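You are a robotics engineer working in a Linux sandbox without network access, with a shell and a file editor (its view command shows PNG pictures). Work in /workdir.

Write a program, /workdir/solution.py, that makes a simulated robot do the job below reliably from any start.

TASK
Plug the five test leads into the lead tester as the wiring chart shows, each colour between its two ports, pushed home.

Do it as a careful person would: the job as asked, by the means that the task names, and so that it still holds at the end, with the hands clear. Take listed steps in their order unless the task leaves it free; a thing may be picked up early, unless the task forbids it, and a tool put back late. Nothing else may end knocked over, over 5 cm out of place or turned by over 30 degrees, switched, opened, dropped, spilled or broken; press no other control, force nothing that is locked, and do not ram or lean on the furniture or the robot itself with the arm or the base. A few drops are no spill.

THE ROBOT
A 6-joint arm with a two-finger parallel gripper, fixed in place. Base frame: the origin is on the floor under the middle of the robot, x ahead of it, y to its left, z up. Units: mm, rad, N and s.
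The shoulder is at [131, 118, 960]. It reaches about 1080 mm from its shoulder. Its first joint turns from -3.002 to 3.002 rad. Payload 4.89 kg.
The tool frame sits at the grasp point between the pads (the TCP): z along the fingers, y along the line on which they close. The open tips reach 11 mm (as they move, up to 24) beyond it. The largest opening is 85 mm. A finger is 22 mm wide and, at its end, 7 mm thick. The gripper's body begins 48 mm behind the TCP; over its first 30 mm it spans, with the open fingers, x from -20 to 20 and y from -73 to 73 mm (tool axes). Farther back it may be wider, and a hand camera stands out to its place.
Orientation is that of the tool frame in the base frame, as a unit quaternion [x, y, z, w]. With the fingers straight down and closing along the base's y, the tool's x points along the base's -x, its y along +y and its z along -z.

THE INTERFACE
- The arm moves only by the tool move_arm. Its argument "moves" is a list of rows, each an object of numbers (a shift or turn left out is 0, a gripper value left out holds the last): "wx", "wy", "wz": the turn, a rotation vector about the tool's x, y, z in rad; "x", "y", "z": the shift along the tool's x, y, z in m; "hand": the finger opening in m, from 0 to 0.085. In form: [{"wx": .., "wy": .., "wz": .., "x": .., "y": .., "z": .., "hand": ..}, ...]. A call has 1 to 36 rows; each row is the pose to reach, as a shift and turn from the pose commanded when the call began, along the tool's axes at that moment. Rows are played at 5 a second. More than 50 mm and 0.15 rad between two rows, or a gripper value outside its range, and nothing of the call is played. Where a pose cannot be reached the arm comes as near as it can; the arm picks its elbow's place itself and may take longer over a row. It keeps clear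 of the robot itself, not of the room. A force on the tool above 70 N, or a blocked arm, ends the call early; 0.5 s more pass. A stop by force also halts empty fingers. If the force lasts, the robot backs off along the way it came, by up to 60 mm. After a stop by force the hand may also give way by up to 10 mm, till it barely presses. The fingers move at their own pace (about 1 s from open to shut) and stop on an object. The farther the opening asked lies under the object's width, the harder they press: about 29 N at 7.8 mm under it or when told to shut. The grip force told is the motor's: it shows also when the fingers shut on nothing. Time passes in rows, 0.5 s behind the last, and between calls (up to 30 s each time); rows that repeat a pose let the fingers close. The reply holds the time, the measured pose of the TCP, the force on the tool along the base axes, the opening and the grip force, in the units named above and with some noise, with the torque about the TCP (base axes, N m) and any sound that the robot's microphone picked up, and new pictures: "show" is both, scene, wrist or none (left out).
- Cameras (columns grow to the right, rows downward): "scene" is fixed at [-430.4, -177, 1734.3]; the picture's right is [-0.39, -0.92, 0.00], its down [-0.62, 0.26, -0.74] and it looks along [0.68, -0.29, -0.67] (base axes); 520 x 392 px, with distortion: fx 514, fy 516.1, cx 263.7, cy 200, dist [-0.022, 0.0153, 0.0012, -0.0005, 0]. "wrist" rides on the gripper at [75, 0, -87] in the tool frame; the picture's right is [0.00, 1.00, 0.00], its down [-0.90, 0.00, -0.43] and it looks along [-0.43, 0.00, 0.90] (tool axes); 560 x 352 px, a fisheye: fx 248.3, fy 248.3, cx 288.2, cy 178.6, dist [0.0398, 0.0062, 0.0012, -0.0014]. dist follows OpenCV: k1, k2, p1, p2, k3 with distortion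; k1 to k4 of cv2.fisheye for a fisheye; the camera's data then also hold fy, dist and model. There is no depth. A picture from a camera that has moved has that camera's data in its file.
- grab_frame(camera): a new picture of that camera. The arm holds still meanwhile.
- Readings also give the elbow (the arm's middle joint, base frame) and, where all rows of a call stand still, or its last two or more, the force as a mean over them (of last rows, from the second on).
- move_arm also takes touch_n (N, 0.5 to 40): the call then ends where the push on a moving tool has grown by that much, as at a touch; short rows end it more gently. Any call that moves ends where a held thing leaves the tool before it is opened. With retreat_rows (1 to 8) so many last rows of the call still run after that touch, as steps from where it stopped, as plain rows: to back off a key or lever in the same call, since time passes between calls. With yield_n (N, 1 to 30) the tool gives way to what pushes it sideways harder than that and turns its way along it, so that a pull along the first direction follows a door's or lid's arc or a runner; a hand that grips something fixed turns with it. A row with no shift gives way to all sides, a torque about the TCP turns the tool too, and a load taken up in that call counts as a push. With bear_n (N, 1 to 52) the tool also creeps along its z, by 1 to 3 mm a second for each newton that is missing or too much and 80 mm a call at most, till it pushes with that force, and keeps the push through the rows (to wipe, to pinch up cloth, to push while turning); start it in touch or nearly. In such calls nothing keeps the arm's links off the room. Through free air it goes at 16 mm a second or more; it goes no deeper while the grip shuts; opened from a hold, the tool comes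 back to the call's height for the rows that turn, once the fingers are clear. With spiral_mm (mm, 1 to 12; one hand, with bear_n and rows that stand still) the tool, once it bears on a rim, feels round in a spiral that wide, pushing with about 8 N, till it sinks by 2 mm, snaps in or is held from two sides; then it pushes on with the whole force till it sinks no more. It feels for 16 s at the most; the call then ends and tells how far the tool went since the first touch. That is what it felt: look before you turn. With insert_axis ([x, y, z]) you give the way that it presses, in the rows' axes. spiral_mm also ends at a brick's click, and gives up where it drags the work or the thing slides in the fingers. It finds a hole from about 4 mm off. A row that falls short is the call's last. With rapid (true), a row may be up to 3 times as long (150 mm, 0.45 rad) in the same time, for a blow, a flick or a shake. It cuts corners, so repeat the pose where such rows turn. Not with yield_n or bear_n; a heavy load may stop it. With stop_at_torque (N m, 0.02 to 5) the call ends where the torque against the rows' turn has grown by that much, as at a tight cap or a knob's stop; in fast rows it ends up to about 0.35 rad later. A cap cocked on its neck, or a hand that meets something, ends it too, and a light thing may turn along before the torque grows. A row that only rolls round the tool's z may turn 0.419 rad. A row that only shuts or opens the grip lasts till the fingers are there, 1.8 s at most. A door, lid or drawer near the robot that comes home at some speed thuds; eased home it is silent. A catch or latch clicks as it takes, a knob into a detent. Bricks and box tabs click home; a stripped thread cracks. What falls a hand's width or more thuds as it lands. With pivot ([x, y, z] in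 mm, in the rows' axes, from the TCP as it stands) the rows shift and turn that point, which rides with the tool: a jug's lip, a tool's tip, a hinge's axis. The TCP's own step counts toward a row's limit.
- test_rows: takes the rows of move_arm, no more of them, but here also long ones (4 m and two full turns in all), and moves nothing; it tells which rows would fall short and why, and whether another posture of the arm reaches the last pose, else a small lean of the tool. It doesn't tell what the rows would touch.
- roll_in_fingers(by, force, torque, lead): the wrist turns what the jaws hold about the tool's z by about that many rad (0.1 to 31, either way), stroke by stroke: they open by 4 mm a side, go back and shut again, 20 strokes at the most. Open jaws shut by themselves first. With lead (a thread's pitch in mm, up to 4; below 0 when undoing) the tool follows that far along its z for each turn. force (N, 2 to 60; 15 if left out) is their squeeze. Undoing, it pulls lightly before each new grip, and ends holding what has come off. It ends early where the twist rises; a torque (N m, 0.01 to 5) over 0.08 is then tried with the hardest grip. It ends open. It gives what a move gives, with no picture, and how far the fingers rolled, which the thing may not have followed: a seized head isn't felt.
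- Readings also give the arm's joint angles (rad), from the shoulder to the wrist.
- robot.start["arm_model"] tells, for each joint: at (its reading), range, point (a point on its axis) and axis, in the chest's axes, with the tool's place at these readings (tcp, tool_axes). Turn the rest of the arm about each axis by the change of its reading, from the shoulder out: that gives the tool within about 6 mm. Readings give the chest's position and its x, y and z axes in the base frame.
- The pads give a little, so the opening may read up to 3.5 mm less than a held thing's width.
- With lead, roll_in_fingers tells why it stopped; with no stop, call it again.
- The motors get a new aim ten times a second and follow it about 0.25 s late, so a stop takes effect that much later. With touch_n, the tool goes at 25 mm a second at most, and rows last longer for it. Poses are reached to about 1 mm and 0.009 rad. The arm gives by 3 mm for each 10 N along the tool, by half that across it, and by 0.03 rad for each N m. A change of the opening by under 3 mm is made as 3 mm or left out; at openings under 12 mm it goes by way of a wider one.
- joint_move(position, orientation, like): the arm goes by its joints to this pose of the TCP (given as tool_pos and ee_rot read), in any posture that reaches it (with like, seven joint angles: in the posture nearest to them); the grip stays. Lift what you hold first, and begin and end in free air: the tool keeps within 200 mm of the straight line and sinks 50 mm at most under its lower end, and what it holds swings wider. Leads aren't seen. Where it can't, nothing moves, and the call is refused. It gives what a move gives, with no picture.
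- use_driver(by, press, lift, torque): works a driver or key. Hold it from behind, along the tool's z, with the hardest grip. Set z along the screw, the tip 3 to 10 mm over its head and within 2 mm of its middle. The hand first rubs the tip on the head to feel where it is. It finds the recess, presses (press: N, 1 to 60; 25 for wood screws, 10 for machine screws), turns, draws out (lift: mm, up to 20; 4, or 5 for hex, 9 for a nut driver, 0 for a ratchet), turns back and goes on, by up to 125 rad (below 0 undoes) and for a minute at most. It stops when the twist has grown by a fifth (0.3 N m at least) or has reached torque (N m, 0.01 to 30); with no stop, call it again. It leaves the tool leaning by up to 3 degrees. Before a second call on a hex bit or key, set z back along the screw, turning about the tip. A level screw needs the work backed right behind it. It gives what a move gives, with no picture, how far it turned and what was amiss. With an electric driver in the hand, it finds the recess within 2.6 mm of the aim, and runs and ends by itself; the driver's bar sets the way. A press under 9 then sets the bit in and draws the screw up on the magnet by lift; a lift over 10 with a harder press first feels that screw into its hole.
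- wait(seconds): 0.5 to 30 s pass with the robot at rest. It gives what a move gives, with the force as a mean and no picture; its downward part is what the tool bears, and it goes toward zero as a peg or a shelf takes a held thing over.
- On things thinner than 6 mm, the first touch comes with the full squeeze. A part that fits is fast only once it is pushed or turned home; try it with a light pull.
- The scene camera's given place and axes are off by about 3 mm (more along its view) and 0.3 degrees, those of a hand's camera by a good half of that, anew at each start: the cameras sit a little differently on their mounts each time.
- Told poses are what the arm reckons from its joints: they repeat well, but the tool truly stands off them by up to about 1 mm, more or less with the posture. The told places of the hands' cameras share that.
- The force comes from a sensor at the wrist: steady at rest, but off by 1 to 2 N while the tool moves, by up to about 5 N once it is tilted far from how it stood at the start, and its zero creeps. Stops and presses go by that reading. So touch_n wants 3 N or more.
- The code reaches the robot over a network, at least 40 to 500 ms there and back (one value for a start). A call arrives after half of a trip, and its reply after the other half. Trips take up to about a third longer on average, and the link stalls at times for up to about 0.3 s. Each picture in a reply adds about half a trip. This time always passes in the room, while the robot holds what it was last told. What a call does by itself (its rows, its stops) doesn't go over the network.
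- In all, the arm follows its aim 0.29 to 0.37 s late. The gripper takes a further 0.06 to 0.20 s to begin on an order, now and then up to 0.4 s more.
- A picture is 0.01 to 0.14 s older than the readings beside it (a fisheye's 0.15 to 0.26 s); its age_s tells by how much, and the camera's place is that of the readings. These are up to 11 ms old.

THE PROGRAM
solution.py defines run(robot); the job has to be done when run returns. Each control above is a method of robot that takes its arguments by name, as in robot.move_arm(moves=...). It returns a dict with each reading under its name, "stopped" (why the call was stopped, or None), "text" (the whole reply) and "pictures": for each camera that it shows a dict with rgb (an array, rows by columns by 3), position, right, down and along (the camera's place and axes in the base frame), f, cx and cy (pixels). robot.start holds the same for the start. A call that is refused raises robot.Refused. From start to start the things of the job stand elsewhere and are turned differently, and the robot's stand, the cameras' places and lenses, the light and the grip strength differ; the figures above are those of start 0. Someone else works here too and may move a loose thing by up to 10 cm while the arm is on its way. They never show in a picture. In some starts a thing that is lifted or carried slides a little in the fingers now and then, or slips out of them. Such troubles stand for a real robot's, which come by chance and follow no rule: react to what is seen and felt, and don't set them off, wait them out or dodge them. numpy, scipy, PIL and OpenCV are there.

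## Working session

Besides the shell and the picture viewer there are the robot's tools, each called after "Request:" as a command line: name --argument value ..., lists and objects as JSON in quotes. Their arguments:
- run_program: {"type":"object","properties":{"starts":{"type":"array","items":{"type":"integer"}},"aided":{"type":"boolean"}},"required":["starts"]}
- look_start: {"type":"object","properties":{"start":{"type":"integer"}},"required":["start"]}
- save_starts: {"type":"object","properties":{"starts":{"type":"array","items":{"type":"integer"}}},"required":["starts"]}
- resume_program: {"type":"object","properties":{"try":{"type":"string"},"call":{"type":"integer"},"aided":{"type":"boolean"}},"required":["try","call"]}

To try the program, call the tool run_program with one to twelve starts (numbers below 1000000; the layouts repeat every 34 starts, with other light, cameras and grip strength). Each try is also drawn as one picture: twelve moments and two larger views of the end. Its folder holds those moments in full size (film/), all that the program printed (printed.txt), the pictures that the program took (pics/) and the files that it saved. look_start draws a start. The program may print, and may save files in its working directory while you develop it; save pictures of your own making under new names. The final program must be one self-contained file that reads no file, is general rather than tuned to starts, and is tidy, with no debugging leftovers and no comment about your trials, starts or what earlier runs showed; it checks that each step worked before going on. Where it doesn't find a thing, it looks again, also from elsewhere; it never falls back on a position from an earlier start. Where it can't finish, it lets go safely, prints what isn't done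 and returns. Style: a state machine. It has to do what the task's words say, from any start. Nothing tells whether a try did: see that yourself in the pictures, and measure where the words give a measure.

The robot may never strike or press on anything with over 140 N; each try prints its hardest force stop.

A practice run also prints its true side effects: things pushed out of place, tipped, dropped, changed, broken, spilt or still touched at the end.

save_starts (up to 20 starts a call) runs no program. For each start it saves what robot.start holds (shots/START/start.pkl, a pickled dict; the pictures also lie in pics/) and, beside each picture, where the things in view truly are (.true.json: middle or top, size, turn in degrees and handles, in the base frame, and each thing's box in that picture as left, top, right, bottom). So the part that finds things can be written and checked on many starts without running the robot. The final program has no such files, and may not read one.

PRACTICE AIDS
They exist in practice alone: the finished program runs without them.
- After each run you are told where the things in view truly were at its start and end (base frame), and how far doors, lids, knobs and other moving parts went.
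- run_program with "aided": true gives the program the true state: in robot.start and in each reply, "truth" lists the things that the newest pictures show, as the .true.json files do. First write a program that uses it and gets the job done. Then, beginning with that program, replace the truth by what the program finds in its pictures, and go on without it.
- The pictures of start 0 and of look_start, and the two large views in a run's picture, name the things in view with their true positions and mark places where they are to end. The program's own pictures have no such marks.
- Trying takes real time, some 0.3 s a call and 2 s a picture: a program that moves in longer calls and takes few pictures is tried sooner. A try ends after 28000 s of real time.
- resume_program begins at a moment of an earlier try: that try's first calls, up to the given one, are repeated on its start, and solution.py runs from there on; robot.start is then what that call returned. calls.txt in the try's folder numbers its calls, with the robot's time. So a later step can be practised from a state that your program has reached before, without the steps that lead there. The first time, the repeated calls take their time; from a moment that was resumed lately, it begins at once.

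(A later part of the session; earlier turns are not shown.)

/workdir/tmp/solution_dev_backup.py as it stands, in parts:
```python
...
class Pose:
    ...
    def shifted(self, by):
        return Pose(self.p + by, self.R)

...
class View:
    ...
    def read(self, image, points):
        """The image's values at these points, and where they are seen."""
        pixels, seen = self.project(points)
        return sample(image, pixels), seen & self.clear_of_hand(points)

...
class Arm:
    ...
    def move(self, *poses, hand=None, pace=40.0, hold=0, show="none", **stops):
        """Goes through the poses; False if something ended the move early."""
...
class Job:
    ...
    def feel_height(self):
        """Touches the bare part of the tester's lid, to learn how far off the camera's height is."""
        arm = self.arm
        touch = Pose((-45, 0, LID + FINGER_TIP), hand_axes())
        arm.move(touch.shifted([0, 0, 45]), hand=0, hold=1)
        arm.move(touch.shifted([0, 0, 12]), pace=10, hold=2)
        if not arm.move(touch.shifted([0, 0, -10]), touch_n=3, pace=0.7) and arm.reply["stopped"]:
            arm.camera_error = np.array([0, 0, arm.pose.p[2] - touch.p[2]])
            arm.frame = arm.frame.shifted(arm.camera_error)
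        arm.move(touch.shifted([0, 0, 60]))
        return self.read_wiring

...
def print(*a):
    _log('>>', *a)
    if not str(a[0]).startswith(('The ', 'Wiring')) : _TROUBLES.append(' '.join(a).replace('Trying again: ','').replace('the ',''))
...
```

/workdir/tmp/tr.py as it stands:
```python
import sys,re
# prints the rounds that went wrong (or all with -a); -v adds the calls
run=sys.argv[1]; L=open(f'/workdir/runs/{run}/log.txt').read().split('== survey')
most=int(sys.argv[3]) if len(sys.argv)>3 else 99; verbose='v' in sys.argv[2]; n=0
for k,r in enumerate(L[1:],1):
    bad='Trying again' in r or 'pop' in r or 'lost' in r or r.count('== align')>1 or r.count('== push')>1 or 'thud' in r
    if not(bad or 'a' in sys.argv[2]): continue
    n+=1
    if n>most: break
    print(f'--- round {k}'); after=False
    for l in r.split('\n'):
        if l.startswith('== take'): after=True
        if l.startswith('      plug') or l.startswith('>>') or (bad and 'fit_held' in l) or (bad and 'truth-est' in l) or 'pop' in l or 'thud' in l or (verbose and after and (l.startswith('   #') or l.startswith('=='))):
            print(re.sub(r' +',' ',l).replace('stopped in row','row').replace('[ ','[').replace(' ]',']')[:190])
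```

```bash
cd /workdir; cat > solution.py <<'E'
import numpy as np
def run(robot):
    rng=np.random.default_rng(0)
    for hand in (0.004,0.0):
      zs=[];ws=[];gs=[]
      for k in range(150):
        robot.move_arm(moves=[{'z':-0.004-rng.uniform(0,.001),'hand':0.025}]*4)
        r=robot.move_arm(moves=[{'z':0.0007*(i+1)} for i in range(30)],touch_n=3)
        z=r['tool_pos'][2]; zs.append(z)
        c=robot.move_arm(moves=[{'hand':hand}]*2); ws.append(c['gripper_width']); gs.append(c['gripper_force'])
        w=robot.wait(seconds=1.5)
        o=robot.move_arm(moves=[{'hand':0.025}]*2)
        if w['stopped'] or c['stopped'] or o['stopped'] or abs(w['mean force'][2])>6 or 'limit' in (r['stopped'] or ''):
            print(hand,k,z,r['force'],w.get('mean force'),c['stopped'],w['stopped'],o['stopped'])
      print(hand,np.mean(zs),np.std(zs),np.mean(ws),np.std(ws),np.mean(gs))
E
```

```text
(no output)
```

Request:
resume_program --try "017_start27" --call 15

```text
start 27: the program ran to its end; ended at 2904 s after 1500 calls; force stops 1, the hardest at 76 N; side effects: none; picture: runs/024_start27/film.png
truly, at the start (base frame, mm): yellow test lead middle [607.0, -494.0, 743.0]; yellow lead plug middle [587.0, -615.0, 746.0], turned 160.0 degrees; yellow lead plug middle [544.0, -599.0, 746.0], turned 160.0 degrees; blue test lead middle [731.0, -441.0, 743.0]; blue lead plug middle [681.0, -552.0, 746.0], turned 145.0 degrees; blue lead plug middle [644.0, -525.0, 746.0], turned 145.0 degrees; red test lead middle [346.0, -541.0, 743.0]; red lead plug middle [406.0, -647.0, 746.0], turned -162.0 degrees; red lead plug middle [362.0, -662.0, 746.0], turned -162.0 degrees; green test lead middle [487.0, -512.0, 743.0]; green lead plug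 middle [500.0, -633.0, 746.0], turned 175.0 degrees; green lead plug middle [454.0, -629.0, 746.0], turned 175.0 degrees; black test lead middle [195.0, -543.0, 743.0]; black lead plug middle [245.0, -654.0, 746.0], turned -166.0 degrees; black lead plug middle [201.0, -665.0, 746.0], turned -166.0 degrees; red lock tub middle [110.0, -502.0, 751.0], turned 180.0 degrees
truly, at the end (base frame, mm): yellow test lead middle [607.0, -495.0, 743.0]; yellow lead plug middle [585.0, -616.0, 746.0], turned 159.0 degrees; yellow lead plug middle [544.0, -599.0, 746.0], turned 160.0 degrees; blue test lead middle [731.0, -441.0, 743.0]; blue lead plug middle [681.0, -552.0, 746.0], turned 145.0 degrees; blue lead plug middle [644.0, -525.0, 746.0], turned 145.0 degrees; red test lead middle [346.0, -541.0, 743.0]; red lead plug middle [406.0, -647.0, 746.0], turned -162.0 degrees; red lead plug middle [362.0, -662.0, 746.0], turned -162.0 degrees; green test lead middle [487.0, -512.0, 743.0]; green lead plug middle [500.0, -633.0, 746.0], turned 175.0 degrees; green lead plug middle [454.0, -629.0, 746.0], turned 175.0 degrees; black test lead middle [195.0, -543.0, 743.0]; black lead plug middle [245.0, -654.0, 746.0], turned -166.0 degrees; black lead plug middle [201.0, -665.0, 746.0], turned -166.0 degrees; wiring chart middle [405.0, -902.0, 873.0], turned 179.0 degrees
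0.004 765.6386666666667 0.1088035947118538 14.839999999999996 0.10198039027185533 28.517333333333337
0.0 765.6293333333333 0.11404482549516018 14.843999999999996 0.10613199329137242 28.783333333333335
```

```bash
cd /workdir; cat > solution.py <<'E'
import numpy as np
def run(robot):
    rng=np.random.default_rng(0)
    for hand in (0.0015,0.002,0.0025,0.003,0.004):
      r=robot.move_arm(moves=[dict(hand=0.025)]*4)
      r=robot.move_arm(moves=[dict(hand=hand)]*2); print(hand,r['t'],r['gripper_width'],r['gripper_force'])
      r=robot.move_arm(moves=[dict(z=0)]*4); print(r['t'],r['gripper_width'],r['gripper_force'])
    for name,hand,turn,wait in (('3mm',0.003,{},1),):
      for _ in range(3): r=robot.move_arm(moves=[dict(turn,z=-0.0005,hand=0.025)]*4)
      for _ in range(1): r=robot.move_arm(moves=[dict(turn,z=-0.0005,hand=hand)]*2); print(r['t'],r['gripper_width'],r['gripper_force'])
      off=np.zeros(2); zs=[]
      for k in range(300):
        new=rng.uniform(-.004,.004,2); d=new-off; off=new
        r=robot.move_arm(moves=[{'z':0.0007*(i+1)} for i in range(30)],touch_n=3)
        z=r['tool_pos'][2]; zs.append(z)
        w=robot.wait(seconds=1.5)
        u=robot.move_arm(moves=[{'z':-0.005},{'z':-0.005-rng.uniform(0,.001),'x':d[0],'y':d[1]}])
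        if w['stopped'] or u['stopped'] or abs(w['mean force'][2])>3 or 'limit' in (r['stopped'] or ''):
            print(hand,k,z,r['force'],w.get('mean force'),w['stopped'],u['stopped'])
      print(name,np.mean(zs),np.std(zs),u['gripper_width'],u['gripper_force'])
E
cat src/f_plan.py
```

```text
# ---------------------------------------------------------------- planning a grasp

def plug_points(pose):
    return pose.apply(np.vstack([grid(np.linspace(middle - half[0], middle + half[0], count),
                                      np.linspace(-half[1], half[1], 4), (-half[2], half[2])).reshape(-1, 3)
                                 for (middle, half), count in ((NOSE, 3), (BODY, 6), (COLLAR, 2))]))


def tester_points():
    length = np.arange(-TESTER_HALF_LENGTH, TESTER_HALF_LENGTH + 1, 4)
    return np.vstack([grid([0], length, np.linspace(TABLE, LID, 9)).reshape(-1, 3),
                      grid(np.linspace(-TESTER_DEPTH, -6, 7), length, [LID]).reshape(-1, 3)])


def overlap(points, opening, grow):
    """How deep points, in the tool's frame, lie in the way of a gripper grown by a margin."""
    x, y, z = points.T
    out = np.abs(y) - opening / 2
    across = hand_underside(np.where(out < -grow, 0, opening / 2 + np.maximum(out - grow, 0)), opening)
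    along = np.interp(np.abs(x) - grow, (11, 11.5, 15, 15.5, 21, 21.5, 48, 49),
                      (30, -10, -10, -45, -45, -78, -78, -999))
    camera = np.where((x > 40) & (x < 105) & (np.abs(y) < 35), -60, -999)
    return np.maximum(np.minimum(across, along), camera) - z


def priced(**choices):
    """Every combination of choices, cheapest first; each choice comes with what it costs."""
    combinations = itertools.product(*(choice.items() for choice in choices.values()))
    return sorted(((sum(cost for _, cost in combination), dict(zip(choices, (value for value, _ in combination))))
                   for combination in combinations), key=lambda option: option[0])


# Grasps that can take a plug straight to its port, and those that only serve to lay it down afresh.
DIRECT_GRASPS = priced(
    behind={7.5: 0, 5.5: 0.5, 10.5: 0.4, 13: 1.3}, lean={0.22: 0, 0.35: 0.15, 0.05: 0.4, 0.5: 0.8},
    yaw={0: 0, -0.16: 0.6, 0.16: 0.6}, opening={27: 0, 23: 0.2, 20: 0.6, 36: 0.7},
    aside={0: 0, -3: 0.3, 3: 0.3}, clearance={1.2: 0, 4.5: 0.7})
PLUG_GRASPS = priced(
    behind={4: 0, -4: 0.3, 13: 0.3, -12: 0.9}, lean={0.22: 0, 0: 0.2, 0.5: 0.3},
    yaw={0: 0, -0.4: 0.8, 0.4: 0.8}, roll={0: 0, -0.25: 0.8, 0.25: 0.8},
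    opening={27: 0, 21: 0.4, 38: 0.5}, clearance={1.2: 0, 4.5: 0.5})
CORD_GRASPS = priced(
    behind={length: 1.2 + length / 60 for length in (33, 43, 53, 68, 83, 98, 113, 133, 153, 178)},
    lean={0: 0, 0.25: 0.5, 0.5: 1}, yaw={0: 0, -0.5: 0.7, 0.5: 0.7}, roll={0: 0, -0.25: 1, 0.25: 1},
    opening={17: 0, 13: 0.3}, clearance={0.0: 0})
ENTRIES = np.array([(0, 0, 0)] + [(way * np.cos(side), way * np.sin(side), 0) for way in (7, 14, 21, 30)
                                  for side in np.arange(12) * np.pi / 6])


@dataclass
class Grasp:
    """Where the fingers shut. With an entry they first come down shut, that far beside `hover`,
    and move over and open there, so that raised cords stay outside the jaws.
    `plug` is the plug's pose, as it would be on a straight cord if the cord is what they take."""
    tool: Pose
    hover: Pose
    opening: float
    behind: float
    plug: Pose = None
    entry: np.ndarray = None
    cost: float = 0.0

    @property
    def on_cord(self):
        return self.behind > 25


class GraspPlanner:
    """Weighs ways to take one plug among the tester, the other plugs and the cords."""

    def __init__(self, arm, plug, loose, seated, failed):
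        self.arm, self.plug, self.failed = arm, plug, failed
        others = [other for other in loose if other is not plug]
        self.solid = np.vstack([tester_points()] + [plug_points(other.pose) for other in seated])
        self.solid = self.solid[np.abs(self.solid[:, 1] - plug.pose.p[1]) < 260]
        self.loose = np.vstack([np.zeros((0, 3))] + [plug_points(other.pose) for other in others])
        self.own = plug_points(plug.pose)

        own_cord = in_half_steps(plug.cord)
        cords = np.vstack([np.zeros((0, 3))] + [in_half_steps(other.cord) for other in others + seated
                                                if other.colour != plug.colour])
        for mate in others + seated:
            if mate.colour == plug.colour:
                points = in_half_steps(mate.cord)
                cords = np.vstack([cords, points[cKDTree(own_cord).query(points)[0] > 5]])
        self.cords = np.vstack([own_cord, cords])
        self.behind = np.r_[COLLAR_END + np.arange(len(own_cord)) * CORD_STEP / 2, np.full(len(cords), np.inf)]

    def place(self, behind, lean, yaw, opening, clearance, roll=0.0, aside=0.0, direct=False):
        """The grasp for these choices and how far the fingers' ends pass its point; None if there is none."""
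        pose, cord = self.plug.pose, self.plug.cord
        if behind < 25:
            point, heading, top = pose.apply([behind, 0, 0]), pose.heading, self.own[:, 2].max()
            lean -= np.arcsin(pose.R[2, 0])
            tilt = self.plug.roll
            if abs(tilt) > 0.75 and not direct:
                tilt -= np.copysign(np.pi / 2, tilt)
            roll += np.interp(abs(tilt), (0, 0.3, 0.55, 0.95), (0, 0.14, 0.18, 0.45)) * np.sign(tilt)
        else:
            index = round((behind - COLLAR_END) / CORD_STEP)
            if index + 2 >= len(cord):
                return None, 0
            point, (ahead, left, _) = cord[index], cord[index + 2] - cord[index - 2]
            heading, top = np.arctan2(left, ahead), cord[index - 2:index + 3, 2].max() + 3
        heading += yaw
        facing = Pose(point, turn(z=heading))
        if abs(heading) > (MOST_HEADING if behind < 25 else 1.8):
            heading, roll = heading - np.copysign(np.pi, heading), -roll
        axes = hand_axes(heading, np.clip(lean, -0.25, 0.52), roll)
        corner = np.abs(axes[2, :2]) @ [PAD, opening / 2 + 7.5]
        beyond = min((point[2] - TABLE - clearance - corner) / -axes[2, 2], 7.0)
        tool = Pose(point + axes @ [0, aside, beyond - FINGER_TIP], axes)
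        lowest = tool.apply([0, 0, FINGER_TIP])[2] - np.abs(axes[2, :2]) @ [PAD, 7.5]
        hover = tool.shifted(axes[:, 2] * (top + 2 - lowest) / axes[2, 2])
        return Grasp(tool, hover, opening, behind, pose if behind < 25 else facing @ Pose((-behind, 0, 0))), beyond

    def crowding(self, grasp):
        """What it costs to have the open fingers here, among plugs and low cords."""
        tool, opening = grasp.tool, grasp.opening

        def between(points):
            return (np.abs(points) < [PAD + 2, opening / 2, np.inf]).all(1) & (points[:, 2] < FINGER_TIP + 1.5)

        def hits(points, grow, depth=0.5):
            return overlap(points, opening, grow) > depth

        def share(flags):
            return min(flags.sum() / 3, 1)

        solid = tool.local(self.solid)
        if hits(solid, 3, -2).any() or between(solid).any():
            return np.inf
        loose = tool.local(self.loose)
        plugs = np.vstack([loose, tool.local(self.own)])
        cost = 8 * hits(plugs, 0.5).any() + hits(plugs, 2).any() + 0.4 * hits(plugs, 3.5).any() + 8 * between(loose).any()

        cords = tool.local(self.cords)
        low = grasp.hover.local(self.cords)[:, 2] > FINGER_TIP - 3
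        taken = np.abs(self.behind - max(grasp.behind, COLLAR_END)) < 25
        trapped = share(between(cords[low & ~taken]))
        if grasp.on_cord and trapped:
            return np.inf
        by_finger = np.abs(cords[:, 1]) < opening / 2 + 13
        return (cost + 6 * trapped + 2.5 * share(hits(cords[low], 1, -2)) + 0.6 * share(hits(cords[low], 3.5, -2.5))
                + 0.5 * share(hits(cords[~by_finger], 0, 8)))

    def way_in(self, grasp):
        """The best entry past raised cords and its cost; no entry if none is near."""
        cords = grasp.hover.local(self.cords)
        raised = ((cords[:, 2] < FINGER_TIP + 1) & (np.abs(cords[:, :2]) < 60).all(1)
                  & (np.abs(self.behind - max(grasp.behind, COLLAR_END)) >= 25))
        stiffness = np.interp(self.cords[raised, 0], (35, 70), (3, 1))
        cords, outer = cords[raised, :2], np.array([PAD + 2, grasp.opening / 2 + 12])
        if not (np.abs(cords) < outer + 2).all(1).any():
            return None, 0
        entries = (ENTRIES @ grasp.hover.R)[:, None, :2]
        gaps = np.abs(cords - entries) - [PAD, 8.5]
        swept = ((cords > np.minimum(-outer, entries - [PAD, 8.5])) & (cords < np.maximum(outer, entries + [PAD, 8.5]))).all(2)
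        pushed = np.take_along_axis(outer - cords * np.sign(cords - entries), gaps.argmax(2)[..., None], 2)[..., 0]
        costs = (np.interp(gaps.max(2).min(1), (1, 4, 8), (8, 1.5, 0)) + 0.03 * np.linalg.norm(ENTRIES, axis=1)
                 + 0.03 * (swept * pushed * stiffness).max(1))
        for index in np.argsort(costs)[:8]:
            first = grasp.hover.shifted(ENTRIES[index])
            if overlap(first.local(self.solid), 10, 3).max() < -2 and not (overlap(first.local(self.loose), 0, 2) > 0).any():
                return ENTRIES[index], 0.3 + costs[index]
        return None, np.inf

    def cheapest(self, options, limit, port=None):
        """The cheapest of these grasps under the limit, which can go home in the port if one is given."""
        best = None
        for cost, choices in options:
            if cost >= limit:
                break
            grasp, beyond = self.place(**choices, direct=port is not None)
            if not grasp:
                continue
            tool = grasp.tool
            slack = min(self.arm.slack(tool), self.arm.slack(tool.shifted(-60 * tool.R[:, 2])))
            if port is not None:
                held = held_pose(tool, self.plug.pose)
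                if not can_go_home(held, 1.5):
                    continue
                slack = min(slack, self.arm.slack((home_pose(port) @ held.inverse()).shifted([-10, 0, 0])))
            cost += np.interp(slack, (5, 6, 30), (99, 2, 0)) + np.interp(beyond, (-3, -2.5, 0.5), (99, 3, 0))
            cost += sum(4 * np.exp(-np.linalg.norm(tool.step_to(old) / [8, 8, 8, 0.4, 0.4, 0.4])) for old in self.failed)
            if cost < limit:
                cost += self.crowding(grasp)
            if cost < limit:
                grasp.entry, entry_cost = self.way_in(grasp)
                grasp.cost = cost + entry_cost
                if grasp.cost < limit:
                    limit, best = grasp.cost, grasp
        return best

    def direct(self, port, limit, most=None):
        return self.cheapest(DIRECT_GRASPS[:most], limit, port) if self.plug.seen and abs(self.plug.roll) < 1.02 else None

    def best(self, port):
        """A grasp that goes straight to the port, unless it is much riskier than one that does not."""
        best = self.direct(port, 7)
        limit = best.cost - 3.5 if best else 25
        for options in (PLUG_GRASPS if self.plug.seen else [], CORD_GRASPS):
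            other = self.cheapest(options, limit)
            if other:
                best, limit = other, other.cost
        return best


def in_half_steps(cord):
    return np.insert(cord, np.arange(1, len(cord)), (cord[1:] + cord[:-1]) / 2, axis=0)


def held_pose(tool, plug):
    """The plug's pose in the tool's frame once the pads have centred and squared it."""
    inside = tool.inverse() @ plug
    ahead, _, deep = inside.R[:, 0]
    backwards = ahead < 0
    lean = np.arctan2(-deep, abs(ahead)) * (-1 if backwards else 1)
    return Pose(inside.p * [1, 0, 1], hand_axes(np.pi * backwards, lean).T)


def can_go_home(held, margin):
    """Whether the gripper stays off the tester with a plug, held like this, pushed home."""
    tool = Pose((HOME, 0, 0)) @ held.inverse()
    corners = tool.apply([(-PAD, 0, FINGER_TIP), (-15, 0, -10), (-15, 0, -40)])
    return held.R[0, 0] > 0 and corners[:, 0].min() > margin and -0.06 < np.arcsin(-tool.R[2, 0]) < 0.62


def free_spot(plug, behind, loose, seated):
    """A pose on the table, near the plug but not where it is, with room for it and the hand that lays it.

    It draws the cord out rather than folding it up, and points the plug's back along the cord.
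    """
    spots = grid(np.arange(85, 290 - max(behind, 60), 8.), np.arange(-205, 236, 8.))
    spots = spots.reshape(-1, 2)
    trailing = plug.cord[:int(max(behind, 0) / CORD_STEP) + 28][-1, :2] - spots
    headings = np.clip(np.arctan2(trailing[:, 1], np.maximum(trailing[:, 0], -40) + 50), -1.2, 1.2)
    back = np.column_stack([np.cos(headings), np.sin(headings)])
    others = [other for other in loose + seated if other is not plug]
    things = [other.cord for other in others if other.colour != plug.colour] + [plug_points(other.pose) for other in others]
    things += [other.cord[:14] for other in others]
    tree = cKDTree(np.vstack(things + [[(0, 0, 0)]])[:, :2])
    room = np.min([tree.query(spots + along * back)[0] for along in (-10, 5, 20, behind)], axis=0)
    way = np.linalg.norm(spots - plug.pose.p[:2], axis=1)
    merit = (np.minimum(room, 34) - 0.1 * way - 0.5 * np.maximum(35 - way, 0)
             + 0.1 * np.minimum(np.linalg.norm(trailing, axis=1), 130))
    for mate in seated:
        if mate.colour == plug.colour:
            merit -= np.maximum(np.linalg.norm(spots + behind * back - mate.pose.p[:2], axis=1) + behind - 330, 0)
    best = merit.argmax()
    return Pose(np.r_[spots[best], TABLE + 6], turn(z=headings[best]))


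# ---------------------------------------------------------------- planning the order

def likely_cord(port, other_end):
    """Roughly where a cord will lie, seen from above, between a port and the plug at its other end."""
    start, end = np.array([HOME + COLLAR_END, PORT_Y[port]]), other_end.apply([COLLAR_END, 0, 0])[:2]
    outward = np.array([1.0, 0.0]) + other_end.R[:2, 0] / 2
    part = np.linspace(0, 1, 50)[:, None]
    curves = start + part * (end - start) + np.arange(0, 240, 10)[:, None, None] * 4 * part * (1 - part) * outward / np.linalg.norm(outward)
    lengths = np.linalg.norm(np.diff(curves, axis=1), axis=2).sum(1)
    return curves[np.abs(lengths - CORD_LENGTH + 35).argmin()]


def hindrance(plug, cord, ports, blur):
    """How much a cord, known to within `blur`, and the plugs in these ports are in the way of taking a plug."""
    x, y, _ = plug.pose.apply([7.5, 0, 0])
    nearest = np.linalg.norm(cord[:, :2] - [x, y], axis=1).min(initial=999)
    overhang = sum(np.interp(abs(y - PORT_Y[port]), (22, 48), (1, 0)) for port in ports)
    return 70 / (22 + blur) * np.exp(-(nearest / (22 + blur)) ** 2) + overhang * np.interp(x, (30, 65), (3, 0))


def twisting(plug, mate, port):
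    """What it costs to begin a lead with this move: carried across its mate, a plug twists the cord into a loop."""
    way, beside = PORT_Y[port] - plug.pose.p[1], mate.pose.p[1] - plug.pose.p[1]
    return 1.2 * (way * beside > 0 and abs(way) > 30) + 0.6 * (PORT_Y[port] * beside > 0)


def next_move(loose, seated, wiring, cost_now, reluctance):
    """The plug and port to begin with, so that cords come to lie on the waiting plugs as little as may be.

    `cost_now(plug, port)` tells what a move costs as things lie, and `reluctance(plug)` how much
    better it is put off. A lead's state is the moves made with it.
    """
    filled = {port for port in range(len(PORT_Y)) for plug in seated if abs(plug.pose.p[1] - PORT_Y[port]) < 20}

    @cache
    def moves(colour, done):
        return [(index, port) for index, plug in enumerate(loose) for port in wiring[colour]
                if plug.colour == colour and port not in filled and all(index != i and port != p for i, p in done)]

    @cache
    def in_the_way(colour, done, index):
        plug = loose[index]
        ports = [port for port in wiring[colour] if port in filled] + [port for _, port in done]
        if not done:
            cords = [other.cord for other in loose + seated if other.colour == colour and other is not plug]
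            return hindrance(plug, np.vstack(cords + [np.zeros((0, 3))]), ports, 0)
        if len(ports) == 2:
            return hindrance(plug, likely_cord(ports[0], home_pose(ports[1])), ports, 15)
        mates = [other for k, other in enumerate(loose) if other.colour == colour and k != done[0][0]]
        if not mates:
            return hindrance(plug, np.zeros((0, 2)), ports, 0)
        cord = likely_cord(ports[0], mates[0].pose)
        if plug is mates[0]:
            dragged = max(np.linalg.norm(cord[0] - cord[-1]) - 120, 0)
            return hindrance(plug, cord[:25], ports, 15) + 0.007 * dragged
        return hindrance(plug, cord, ports, 20)

    def crossing(done, index, port):
        mates = [other for other in loose if other.colour == loose[index].colour and other is not loose[index]]
        return twisting(loose[index], mates[0], port) if mates and not done else 0

    def successors(state):
        return [(index, port, crossing(done, index, port), state[:k] + (done + ((index, port),),) + state[k + 1:])
                for k, done in enumerate(state) for index, port in moves(COLOURS[k], done)]

    def foreseen(state, index):
        return sum(in_the_way(colour, done, index) for colour, done in zip(COLOURS, state))

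    @cache
    def to_go(state):
        return min((foreseen(state, index) + extra + to_go(after) for index, _, extra, after in successors(state)), default=0)

    def lasting(index):
        """The part of a plug's present cost that waiting will not cure."""
        plug = loose[index]
        cords = [other.cord for other in loose if other.colour != plug.colour]
        if hindrance(plug, np.vstack(cords + [np.zeros((0, 3))]), [], 0) > 0.5:
            return 0
        return max(min(now[index, port] for k, port in now if k == index) - foreseen(start, index), 0)

    start = ((),) * len(COLOURS)
    now = {(index, port): cost_now(loose[index], port) for index, port, _, _ in successors(start)}
    _, index, port = min((now[index, port] - lasting(index) + reluctance(loose[index]) + extra + to_go(after), index, port)
                         for index, port, extra, after in successors(start))
    return loose[index], port
```

Request:
resume_program --try "017_start27" --call 4

```text
start 27: the program ran to its end; ended at 1932 s after 919 calls; force stops 4, the hardest at 80 N; side effects: none; picture: runs/025_start27/film.png
truly, at the start (base frame, mm): yellow test lead middle [607.0, -494.0, 743.0]; yellow lead plug middle [587.0, -615.0, 746.0], turned 160.0 degrees; yellow lead plug middle [544.0, -599.0, 746.0], turned 160.0 degrees; blue test lead middle [731.0, -441.0, 743.0]; blue lead plug middle [681.0, -552.0, 746.0], turned 145.0 degrees; blue lead plug middle [644.0, -525.0, 746.0], turned 145.0 degrees; red test lead middle [346.0, -541.0, 743.0]; red lead plug middle [406.0, -647.0, 746.0], turned -162.0 degrees; red lead plug middle [362.0, -662.0, 746.0], turned -162.0 degrees; green test lead middle [487.0, -512.0, 743.0];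 green lead plug middle [500.0, -633.0, 746.0], turned 175.0 degrees; green lead plug middle [454.0, -629.0, 746.0], turned 175.0 degrees; black test lead middle [195.0, -543.0, 743.0]; black lead plug middle [245.0, -654.0, 746.0], turned -166.0 degrees; black lead plug middle [201.0, -665.0, 746.0], turned -166.0 degrees; red lock tub middle [110.0, -502.0, 751.0], turned 180.0 degrees
truly, at the end (base frame, mm): yellow test lead middle [607.0, -494.0, 743.0]; yellow lead plug middle [587.0, -615.0, 746.0], turned 160.0 degrees; yellow lead plug middle [544.0, -599.0, 746.0], turned 160.0 degrees; blue test lead middle [731.0, -441.0, 743.0]; blue lead plug middle [681.0, -552.0, 746.0], turned 145.0 degrees; blue lead plug middle [644.0, -525.0, 746.0], turned 145.0 degrees; red test lead middle [346.0, -541.0, 743.0]; red lead plug middle [406.0, -647.0, 746.0], turned -162.0 degrees; red lead plug middle [362.0, -662.0, 746.0], turned -162.0 degrees; green test lead middle [487.0, -512.0, 743.0]; green lead plug middle [500.0, -633.0, 746.0], turned 175.0 degrees; green lead plug middle [454.0, -629.0, 746.0], turned 175.0 degrees; black test lead middle [195.0, -543.0, 743.0]; black lead plug middle [245.0, -654.0, 746.0], turned -166.0 degrees; black lead plug middle [201.0, -665.0, 746.0], turned -166.0 degrees; wiring chart middle [405.0, -902.0, 873.0], turned 179.0 degrees
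0.0015 17.8 0.0 23.7
19.4 0.0 23.3
0.002 23.2 2.2 0.0
24.8 2.2 0.0
0.0025 28.3 2.2 0.0
29.9 2.2 0.2
0.003 33.5 2.2 0.1
35.1 2.2 0.2
0.004 38.6 4.0 0.1
40.2 4.0 0.1
47.0 2.2 0.1
0.003 96 848.4 [-60.3, 188.2, 559.1] [-1.73, 4.73, 12.6] the force on the tool passed its limit at 70 N (the readings are from after the stop); the commanded pose is now the measured one None
0.003 109 849.1 [-0.1, 1.4, 4.4] [0.02, 1.99, 5.16] None None
0.003 113 849.0 [-0.3, 1.7, 3.4] [-0.09, 2.21, 3.98] None None
0.003 145 849.3 [0.1, -1.8, -0.6] [0.49, 1.03, 6.73] None None
0.003 153 849.0 [4.5, -2.6, 0.9] [-1.42, 3.77, 7.51] None None
3mm 849.1790000000001 0.25375644490994553 2.2 0.1
```

```bash
cd /workdir; cat > solution.py <<'E'
import numpy as np
def run(robot):
    rng=np.random.default_rng(0)
    def trial(name,n):
      off=np.zeros(2); zs=[]
      for k in range(n):
        new=rng.uniform(-.004,.004,2); d=new-off; off=new
        r=robot.move_arm(moves=[{'z':0.0007*(i+1)} for i in range(30)],touch_n=3)
        z=r['tool_pos'][2]; zs.append(z)
        w=robot.wait(seconds=1.5)
        u=robot.move_arm(moves=[{'z':-0.005},{'z':-0.005-rng.uniform(0,.001),'x':d[0],'y':d[1]}])
        if w['stopped'] or u['stopped'] or abs(w['mean force'][2])>3 or 'limit' in (r['stopped'] or ''):
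            print(name,k,z,r['force'],w.get('mean force'),w['stopped'],u['stopped'])
      print(name,np.mean(zs),np.std(zs),u['gripper_width'],u['gripper_force'],u['tool_pos'])
    robot.move_arm(moves=[{'y':-0.045}]*3)
    trial('lid aside',250)
    robot.move_arm(moves=[{'z':-0.02}]*2)
    robot.move_arm(moves=[{'x':0.04*k,'y':0.006*k} for k in range(1,9)])
    robot.move_arm(moves=[{'z':0.02*k} for k in range(1,6)],touch_n=3)
    trial('table',250)
E
python3 - <<'E'
from scipy.spatial.transform import Rotation as R
print(R.from_quat([0.708, 0.706, 0.0, -0.001]).as_matrix())
E
```

```text
[[ 0.00282985  0.999995   -0.00141242]
 [ 0.999995   -0.00282785  0.00141642]
 [ 0.00141242 -0.00141642 -0.999998  ]]
```

Request:
resume_program --try "017_start27" --call 4

```text
start 27: the program ran to its end; ended at 3138 s after 1504 calls; force stops 1, the hardest at 76 N; side effects: none; picture: runs/026_start27/film.png
truly, at the start (base frame, mm): yellow test lead middle [607.0, -494.0, 743.0]; yellow lead plug middle [587.0, -615.0, 746.0], turned 160.0 degrees; yellow lead plug middle [544.0, -599.0, 746.0], turned 160.0 degrees; blue test lead middle [731.0, -441.0, 743.0]; blue lead plug middle [681.0, -552.0, 746.0], turned 145.0 degrees; blue lead plug middle [644.0, -525.0, 746.0], turned 145.0 degrees; red test lead middle [346.0, -541.0, 743.0]; red lead plug middle [406.0, -647.0, 746.0], turned -162.0 degrees; red lead plug middle [362.0, -662.0, 746.0], turned -162.0 degrees; green test lead middle [487.0, -512.0, 743.0]; green lead plug middle [500.0, -633.0, 746.0], turned 175.0 degrees; green lead plug middle [454.0, -629.0, 746.0], turned 175.0 degrees; black test lead middle [195.0, -543.0, 743.0]; black lead plug middle [245.0, -654.0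, 746.0], turned -166.0 degrees; black lead plug middle [201.0, -665.0, 746.0], turned -166.0 degrees; red lock tub middle [110.0, -502.0, 751.0], turned 180.0 degrees
truly, at the end (base frame, mm): yellow test lead middle [607.0, -494.0, 743.0]; yellow lead plug middle [587.0, -615.0, 746.0], turned 160.0 degrees; yellow lead plug middle [544.0, -599.0, 746.0], turned 160.0 degrees; blue test lead middle [731.0, -441.0, 743.0]; blue lead plug middle [681.0, -552.0, 746.0], turned 145.0 degrees; blue lead plug middle [644.0, -525.0, 746.0], turned 145.0 degrees; red test lead middle [346.0, -541.0, 743.0]; red lead plug middle [406.0, -647.0, 746.0], turned -162.0 degrees; red lead plug middle [362.0, -662.0, 746.0], turned -162.0 degrees; green test lead middle [485.0, -517.0, 743.0]; green lead plug middle [499.0, -636.0, 746.0], turned 174.0 degrees; green lead plug middle [454.0, -636.0, 746.0], turned 176.0 degrees; black test lead middle [195.0, -543.0, 743.0]; black lead plug middle [245.0, -654.0, 746.0], turned -166.0 degrees; black lead plug middle [201.0, -665.0, 746.0], turned -166.0 degrees; red lock tub middle [110.0, -502.0, 751.0], turned 180.0 degrees
lid aside 120 848.6 [-2.5, 1.5, 5.4] [-2.59, 1.54, 5.66] None None
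lid aside 848.786 0.10883014288328376 0.0 20.3 [431.7, -729.3, 853.7]
table 764.4884000000002 1.3537449685963787 0.0 19.4 [483.3, -406.0, 769.2]
```

```bash
cd /workdir; cp tmp/solution_dev_backup.py solution.py; python3 - <<'E'
import re
p='src/h_job.py'; s=open(p).read()
s=s.replace("arm.move(touch.shifted([0, 0, 45]), hand=0, hold=1)","arm.move(touch.shifted([0, 0, 45]), hand=25, hold=1)")
s=s.replace('"""Touches the bare part of the tester\'s lid, to learn how far off the camera\'s height is."""','"""Touches the bare part of the tester\'s lid with both fingers, to learn how far off the camera\'s height is."""')
open(p,'w').write(s)
E
cd tmp; python3 tr.py 017_start18 v 400 | cut -c1-210 | head -150
```

```text
--- round 8
 plug black >5 q0.72 [30.1 265.1 -34.6] h-13 p-0.2 r0 | cost 0.0 behind 7.5 open 27 entry None tool [42.3 262.2 -12.9] h-13 p-12.8 r0 PIC 58
== take (call 126)
 #127 t379.1 [54.1 259.2 39.6] F [-0.2 0.3 0.5] w 26.8 0.0 
 #128 t382.7 [42.1 262. -13.4] F [-0.6 -0.9 1.4] w 26.8 0.0 
 #129 t384.3 [42.2 262. -13.1] F [-0.7 -0.8 1.5] w 15.2 29.7 
 #130 t387.1 [47.5 261.1 21.3] F [-0.8 -0.3 0.7] w 14.8 29.9 
== carry (call 130)
 #131 t402.3 [83.3 -32.3 81.] F [-0.7 1. 0.3] w 15.2 30.0 
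== align (call 131)
 #132 t404.1 [51. -42.6 34.5] F [-0.9 0.2 1.1] w 15.2 30.2 PIC 59 
 fit_held q0.44 moved [-0.67 0.77 0.19 0.2 7.46 0.24]
 held [-7.4 0. 23.7] h0 p-12.5 r0 depth -19.4 truth-est [-0.35 0.22 0.74] pitch -8 est 0.0
== align (call 132)
 #133 t405.5 [53. -45.6 25.2] F [-0.2 0. 1.5] w 15.2 30.0 
 #134 t409.6 [31.5 -45.7 25.] F [1.5 1.4 1.2] w 15.2 30.1 row 17: TOUCH; the commanded pose now l
 #135 t411.2 [50.7 -43.2 35.1] F [-0. 0.8 1.] w 15.2 30.0 PIC 60 
 fit_held q0.45 moved [0.18 0.93 1.54 0.22 6.79 0.14]
 held [-7.4 -0.9 22.1] h-0 p-5.7 r0 depth -19.7 truth-est [-0.35 -0.26 -0.4] pitch -8 est -6.8
== push (call 135)
 #136 t413.2 [33. -33.5 21.1] F [-0.6 0.4 -0.1] w 15.2 29.4 
 #137 t415.8 [27.4 -32.9 21.5] F [2. 0.9 2.] w 15.2 29.4 row 10: TOUCH; the commanded pose now l
 #138 t417.8 [23.6 -33.3 21.1] F [18.6 6.1 4.9] w 15.2 29.7 
 #139 t419.2 [24.5 -32.8 19.4] F [26.3 8. 7.9] w 14.8 30.2 
 #140 t420.8 [17.2 -33.2 22.1] F [15.7 6.5 2.2] w 14.8 29.5 heard: snap 
 #141 t422.2 [18.9 -33. 20.7] F [17.4 6.6 5.] w 14.8 30.1 
 #142 t423.6 [19.3 -32.8 20.4] F [3.8 2.8 1.3] w 14.8 29.9 
== release (call 142)
 #143 t425.7 [19.3 -32.8 20.5] F [0.2 0.6 0.8] w 24.8 0.0 
 #144 t429.1 [23.6 -33.6 86.6] F [-0.1 -0.4 1.] w 24.8 0.0 
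>> The black plug is in port 5.
--- round 9
 plug red >A q0.81 [25.2 38.1 -34.5] h-51 p0.5 r-0 | cost 6.5 behind 43 open 13 entry None tool [56.8 2.4 -14.] h-22 p-14.3 r0 PIC 66
== take (call 150)
 #151 t447.0 [69. -2.4 36.5] F [0.2 0.1 0.8] w 13.2 0.0 
 #152 t450.9 [56.7 1.3 -10.1] F [0.4 -0.5 2.4] w 13.2 0.2 row 14: TOUCH; the commanded pose now l
 #153 t451.8 [57.7 3. -9.7] F [0.3 -1.3 1.6] w 13.2 0.1 
 #154 t453.4 [57.6 2.9 -9.6] F [-0. -1.1 1.4] w 0.0 22.9 
 #155 t455.1 [57.3 2.8 -10.2] F [0.1 -0.9 1.8] w 12.8 0.0 
 #156 t459.8 [69.2 -1.3 86.8] F [0.1 -0.4 1.2] w 12.8 0.0 
>> Trying again: the fingers shut on something else
--- round 10
 plug green >4 q0.81 [18.5 11.1 -34.3] h-28 p0.8 r2 | cost 4.6 behind 13 open 27 entry None tool [37.6 7.6 -8.9] h-31 p-11.5 r-14 PIC 72
== take (call 162)
 #163 t495.1 [52.2 12.4 40.4] F [-0.9 -0.1 1.6] w 27.2 0.0 
 #164 t498.6 [37.7 7.7 -9.1] F [0.1 -0.3 1.6] w 27.2 0.0 
 #165 t500.2 [37.7 7.6 -9.] F [0.1 -0.2 2.] w 15.6 29.9 
 #166 t503.0 [45.2 10.2 24.7] F [-0.5 -0.4 1.6] w 15.6 30.2 
== carry (call 166)
 #167 t509.1 [88.8 -76. 60.4] F [-0.9 0.9 0.5] w 15.6 29.9 
== align (call 167)
 #168 t510.7 [57.3 -86.7 38.9] F [-0.3 0.2 0.9] w 15.6 29.3 PIC 73 
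 fit_held q0.35 moved [1.33 0.72 -0.06 0. 0.53 1.03]
 held [-12.8 0. 29.3] h0 p-12.6 r0 depth -19.3 truth-est [-0.1 0.3 0.53] pitch 0 est -0.0
== align (call 168)
 #169 t512.1 [59.5 -89.5 29.9] F [-0.1 1. 1.2] w 15.6 30.1 
 #170 t516.4 [37.7 -89.9 29.1] F [0.8 0.8 0.6] w 15.6 29.8 row 18: TOUCH; the commanded pose now l
 #171 t518.0 [56.9 -87. 39.] F [-0.5 0.2 0.9] w 15.6 29.4 PIC 74 
 fit_held q0.37 moved [-0.01 0.51 -0.31 0.04 0.08 0.67]
 held [-12.5 -0.5 29.5] h-1 p-12.6 r-0 depth -19.3 truth-est [0.09 -0.08 0.72] pitch 0 est -0.2
== push (call 171)
 #172 t520.0 [41.7 -76.9 26.3] F [-0.5 0.1 0.5] w 15.6 29.7 
 #173 t522.8 [35.9 -77.8 26.5] F [2.3 -0.3 0.1] w 15.2 30.1 row 11: TOUCH; the commanded pose now l
 #174 t524.8 [35.5 -77.9 26.2] F [27.7 -0. 7.1] w 15.2 29.7 
 #175 t526.3 [37.2 -78. 24.4] F [26.2 0.7 6.8] w 15.2 29.6 
 #176 t528.2 [33.1 -78. 27.5] F [24.2 0.5 3.1] w 15.2 29.9 
 #177 t529.4 [34.2 -77.8 27.4] F [24.9 -0.5 3.9] w 15.2 29.7 
 #178 t530.8 [34.2 -77.8 27.3] F [29.2 0.9 9.6] w 15.2 29.9 
 #179 t532.2 [34.1 -77.7 27.2] F [28.2 -1.7 7.8] w 15.2 29.8 
 #180 t533.6 [34.1 -78. 27.2] F [26.4 2.6 7.9] w 15.2 30.3 
 #181 t535.8 [52.1 -76.4 25.2] F [-0.7 -0.5 1.5] w 15.2 29.7 
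== align (call 181)
 #182 t537.4 [59.2 -90. 29.5] F [-0.3 1.2 1.3] w 15.2 30.2 
 #183 t541.8 [35.8 -90.9 30.3] F [1.5 -0. 0.8] w 15.2 29.5 row 18: TOUCH; the commanded pose now l
 #184 t543.4 [55. -87.3 39.5] F [-0.1 -0.1 1.2] w 15.2 29.6 PIC 75 
 fit_held q0.42 moved [0.05 0.4 -0.66 0.23 -2.92 0.22]
 held [-10.5 -0.9 29.7] h-1 p-15.5 r0 depth -19.3 truth-est [-0.05 -0.37 0.] pitch 2 est 3.2
== push (call 184)
 #185 t545.5 [41.2 -77.2 25.7] F [-0.3 -0.4 1.6] w 15.2 29.8 
 #186 t548.4 [35.3 -78. 26.3] F [4.4 0.5 3.1] w 15.2 29.5 row 11: TOUCH; the commanded pose now l
 #187 t550.4 [35.3 -77.9 26.1] F [25.1 1. 6.3] w 15.2 29.8 
 #188 t551.8 [37.2 -77.8 23.9] F [26.7 1.8 6.6] w 15.2 29.6 
 #189 t553.6 [33.3 -78. 26.8] F [24.1 1.4 3.9] w 15.2 29.4 
 #190 t554.8 [34.1 -77.8 26.8] F [25.7 0.6 4.2] w 15.2 30.2 
 #191 t556.2 [34.1 -77.8 26.5] F [30. 2.1 9.5] w 15.2 30.0 
 #192 t557.7 [34.1 -77.7 26.5] F [28.3 -1.1 5.8] w 15.2 29.5 
 #193 t559.1 [32.5 -77.9 26.2] F [23.7 3.6 6.1] w 15.2 29.6 
 #194 t561.3 [50.8 -76.9 24.8] F [-0.6 -0.6 1.7] w 15.2 30.0 
== align (call 194)
 #195 t562.9 [59.1 -90.5 29.7] F [-1.3 0.2 0.7] w 15.2 29.5 
 #196 t567.5 [34.1 -90.7 29.9] F [0.2 0.5 1.5] w 15.2 30.0 row 20: TOUCH; the commanded pose now l
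 #197 t569.1 [53.1 -88. 38.6] F [0.4 -0.2 1.4] w 15.2 30.2 PIC 76 
 fit_held q0.44 moved [0. 0.03 -0.8 0.28 -0.12 0.14]
 held [-7.3 -1. 29.7] h-1 p-15.6 r0 depth -18.8 truth-est [0.12 -0.63 -0.2] pitch 0 est 0.3
== push (call 197)
 #198 t571.1 [38.6 -77.2 26.9] F [-0.3 -0.3 1.8] w 15.2 30.2 
 #199 t574.0 [32.5 -77.6 27.1] F [1.7 -0.8 0.9] w 15.2 30.4 row 11: TOUCH; the commanded pose now l
 #200 t576.0 [31.1 -78. 27.7] F [23.4 -0.3 6.] w 15.2 30.0 
 #201 t577.4 [30.2 -77.3 27.7] F [20.6 2.6 9.3] w 15.2 30.2 
 #202 t579.4 [24. -77.5 29.7] F [19.7 2.3 4.2] w 15.2 29.9 
 #203 t580.6 [24.5 -77.4 28.9] F [21.7 1.6 5.3] w 15.2 29.9 
 #204 t582.0 [24.2 -77.3 28.6] F [22.4 2.1 9.7] w 14.8 30.0 
 #205 t583.4 [24. -77.1 28.6] F [21.5 -0.5 6.6] w 14.8 29.7 
 #206 t584.8 [23.9 -77.4 28.7] F [21.5 5.9 6.8] w 15.2 30.1 
 #207 t587.2 [49.1 -77.5 27.] F [-0.8 -0.2 2.2] w 15.2 30.0 
== align (call 207)
 #208 t588.9 [55.6 -90.2 30.4] F [-0.1 -0.6 1.4] w 15.2 29.7 
 #209 t593.7 [29.1 -90.4 30.1] F [2. 0.4 1.] w 14.8 29.8 row 21: TOUCH; the commanded pose now l
 #210 t595.3 [48.2 -88. 40.] F [-0.8 -0.8 1.] w 14.8 29.9 PIC 77 
 fit_held q0.47 moved [-0.08 -0.12 0.53 -0.21 -6.84 -0.88]
 held [-2.4 -1. 27.8] h-0 p-22.5 r0 depth -19.3 truth-est [-0.11 -0.41 -0.19] pitch 7 est 6.9
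== push (call 210)
 #211 t597.5 [36.4 -76.9 23.9] F [0.4 -0.3 2.] w 14.8 29.8 
 #212 t601.4 [22.7 -76.9 24.3] F [2.5 -0.3 4.6] w 14.8 30.2 heard: snap row 16: TOUCH; the commanded pose now l
== release (call 212)
 #213 t602.8 [21.9 -76.8 23.5] F [0.7 -0.6 2.6] w 24.8 0.1 
 #214 t606.3 [41.3 -75.9 86.4] F [-0.3 -0.7 1.7] w 24.8 0.1 
>> The green plug is in port 4.
--- round 11
 plug red >A q0.75 [12.6 45.1 -34.9] h-62 p0.4 r0 | cost 4.0 behind 83 open 17 entry [0. 14.] tool [63.5 -18.2 -16.] h-30 p0.0 r0 PIC 83
== take (call 220)
 #221 t624.9 [63.9 -4.2 33.6] F [-0.8 0.6 0.7] w 0.0 24.3 
 #222 t628.7 [62.6 -18.2 -9.5] F [-0.2 1.3 0.3] w 0.0 23.4 
 #223 t630.3 [62.6 -18.1 -9.4] F [0.1 1.5 -0.1] w 16.8 0.0 
 #224 t631.5 [63.7 -18.2 -15.9] F [1.4 1.5 3.9] w 16.8 0.0 
 #225 t633.1 [63.7 -18.2 -15.9] F [-0.1 0.1 0.6] w 3.6 29.6 
 #226 t637.3 [96.9 -4.5 18.9] F [0.2 0.2 -0.3] w 3.6 29.8 
== park (call 226)
 #227 t639.6 [105.8 -6.1 36.3] F [-2. -0.6 -0.6] w 3.2 29.8 row 4: TOUCH; the commanded pose now li
 #228 t641.2 [105.3 -6.2 36.6] F [-0.9 -0.1 -0.3] w 17.2 0.0 
 #229 t643.2 [105.2 -5.6 56.] F [-2.8 0.3 -1.3] w 17.6 0.1 row 3: TOUCH; the commanded pose now li
 #230 t644.8 [101.9 -20.5 53.] F [0. 0.6 0.4] w 45.6 0.1 
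 #231 t647.3 [108. -6.2 88.5] F [-0.4 -0.3 0.5] w 45.6 0.0 
>> Trying again: the red plug was laid down to be taken afresh
--- round 12
 plug red >A q0.83 [17.8 11.3 -35.2] h-34 p0.3 r2 | cost 4.2 behind 178 open 17 entry None tool [170.1 -4. -16.] h80 p0.0 r0 PIC 89
== take (call 237)
 #238 t683.8 [170.6 -4. 33.2] F [-0.7 0. 0.2] w 16.8 0.1 
 #239 t687.2 [170.1 -4.6 -15.8] F [-0.7 0.7 0.2] w 16.8 0.1 
 #240 t689.0 [170.1 -4.6 -15.8] F [-0.8 0.4 0.3] w 3.6 29.7 
 #241 t691.8 [170.4 -4.5 18.9] F [-0.3 0.4 -0.3] w 3.6 29.4 
== park (call 241)
 #242 t696.7 [155.7 -42.7 11.5] F [-0.2 1.4 0.1] w 3.2 29.4 
 #243 t698.7 [156.1 -42.5 -11.3] F [-0.6 1.2 0.4] w 3.2 29.9 
 #244 t700.1 [156.1 -42.5 -11.1] F [-0.4 0.6 0.6] w 17.2 0.0 
 #245 t704.8 [156. -42.5 86.9] F [-0.1 -0.1 0.4] w 17.2 0.0 
>> Trying again: the red plug was laid down to be taken afresh
--- round 13
 plug red >A q0.84 [20.4 19.1 -34.1] h-34 p-0.2 r2 | cost 3.9 behind 13 open 27 entry None tool [43. 9.2 -12.1] h-11 p-28.8 r1 PIC 95
== take (call 251)
```

```bash
cd /workdir/tmp; python3 tr.py 017_start18 v 400 | cut -c1-170 | sed -n 150,200p; python3 tr.py 017_start22 v 400 | cut -c1-170 | head -90
```

```text
== take (call 251)
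 #252 t739.0 [68.9 3.6 37.] F [0.7 -1.5 1.5] w 27.6 0.0 
 #253 t742.8 [42.5 9.3 -12.4] F [0.7 -0.6 1.7] w 27.6 0.0 
 #254 t744.4 [43.8 9.8 -11.7] F [2.2 0.5 3.6] w 15.6 30.1 
 #255 t747.1 [55.5 7.1 19.9] F [0.2 -0.4 1.5] w 15.2 29.9 
== carry (call 255)
 #256 t750.8 [95.3 31.7 52.6] F [-0.8 -0.5 1.7] w 15.2 30.0 
== align (call 256)
 #257 t752.6 [63.3 43. 28.9] F [-0. -1.1 2.2] w 15.2 30.1 PIC 96 
 fit_held q0.38 moved [0.11 0.58 -0.05 0.09 -1.73 -0.24]
 held [-10.8 -0.6 31.6] h0 p-30.7 r0 depth -18.3 truth-est [-1.14 0.93 0.17] pitch 1 est 1.7
== push (call 257)
 #258 t754.7 [49.7 30.9 21.2] F [-0.2 -1.3 2.2] w 15.2 29.5 
 #259 t757.4 [44.5 30.6 21.3] F [4.4 -0.7 3.1] w 15.2 29.9 row 10: TOUCH; the commanded pose now l
 #260 t759.2 [59.8 31.2 21.] F [-0.8 -1.3 1.7] w 15.2 30.3 
== align (call 260)
 #261 t760.8 [66.4 46.1 25.5] F [0.7 -1.1 2.1] w 15.2 29.5 
 #262 t764.8 [45.4 45.7 25.3] F [1.2 -2. 2.9] w 15.2 29.8 row 17: TOUCH; the commanded pose now l
 #263 t766.2 [63.3 43.2 28.3] F [0.1 -0.5 2.3] w 15.2 30.4 PIC 97 
 fit_held q0.41 moved [0.53 0.37 -2.83 -0.17 -10.6 -0.19]
 held [-8.6 -1. 33.6] h1 p-41.4 r0 depth -19.2 truth-est [-1.31 -0.4 2.82] pitch -1 est 10.5
== park (call 263)
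 #264 t773.9 [195.6 77.3 19.8] F [0.1 -0.9 1.] w 15.2 29.9 
 #265 t775.9 [196.2 77.8 -2.2] F [-0.1 -1.6 2.1] w 15.2 29.7 
 #266 t777.6 [196.2 77.9 -2.1] F [0.4 -1.3 1.8] w 27.2 0.1 
 #267 t782.2 [203.1 59. 87.5] F [0.9 -1.4 0.1] w 27.2 0.1 
>> Trying again: the red plug was laid down to be taken afresh
--- round 2
 plug yellow >1 q0.74 [96.4 -106.4 -33.7] h8 p0.3 r-2 | cost 1.1 behind -12 open 27 entry None tool [84.3 -107.6 -14.3] h8 p0.3 r-1 PIC 16
== take (call 29)
 #30 t91.4 [83.5 -106.4 40.7] F [-0.4 -0.1 0.1] w 27.3 0.1 
 #31 t95.0 [84.7 -107.7 -14.5] F [0.1 0.8 0.8] w 27.3 0.0 
 #32 t96.9 [84.6 -107.5 -14.4] F [0.1 0.8 1.1] w 15.1 28.0 
 #33 t99.8 [84.1 -106.7 20.6] F [0.6 0.6 0.4] w 15.1 27.9 
== park (call 33)
 #34 t103.7 [105.7 -135.5 9.3] F [-0.2 -0. 0.1] w 15.1 27.7 
 #35 t105.8 [105.9 -135.7 -12.5] F [0.2 0. 0.3] w 15.1 27.2 
 #36 t107.4 [106. -135.7 -12.4] F [0.3 0.2 0.3] w 27.3 0.1 
 #37 t112.3 [106.3 -135.9 86.6] F [0.1 0.5 0.] w 27.3 0.0 
>> Trying again: the yellow plug was laid down to be taken afresh
--- round 6
 plug red >A q0.86 [105.8 77.7 -32.8] h38 p-6.8 r-0 | cost 1.8 behind -4 open 21 entry None tool [104.7 76.9 -10.3] h38 p-6.8 r-0 PIC 43
== take (call 91)
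 #92 t291.2 [109.5 81. 42.8] F [-0.5 -0.6 0.3] w 20.8 0.1 
 #93 t294.9 [104.4 76.5 -10.7] F [-0.3 -0.7 0.8] w 20.8 0.2 
 #94 t296.5 [104.4 76.5 -10.6] F [-0.2 -0.8 0.9] w 14.8 28.0 
 #95 t299.4 [106. 78. 24.3] F [0. -0.8 -0.5] w 14.8 28.0 
== park (call 95)
 #96 t304.0 [97.2 40.6 10.4] F [-0.3 0.4 0.8] w 14.8 27.3 
 #97 t306.1 [97.1 40.8 -11.3] F [0.3 -0.3 0.7] w 14.8 27.4 
 #98 t307.5 [97.1 40.8 -11.2] F [0.5 -0.2 0.9] w 20.8 0.1 
 #99 t312.3 [97.5 40.6 87.] F [-0.1 0.1 -0.3] w 20.8 0.0 
>> Trying again: the red plug was laid down to be taken afresh
```

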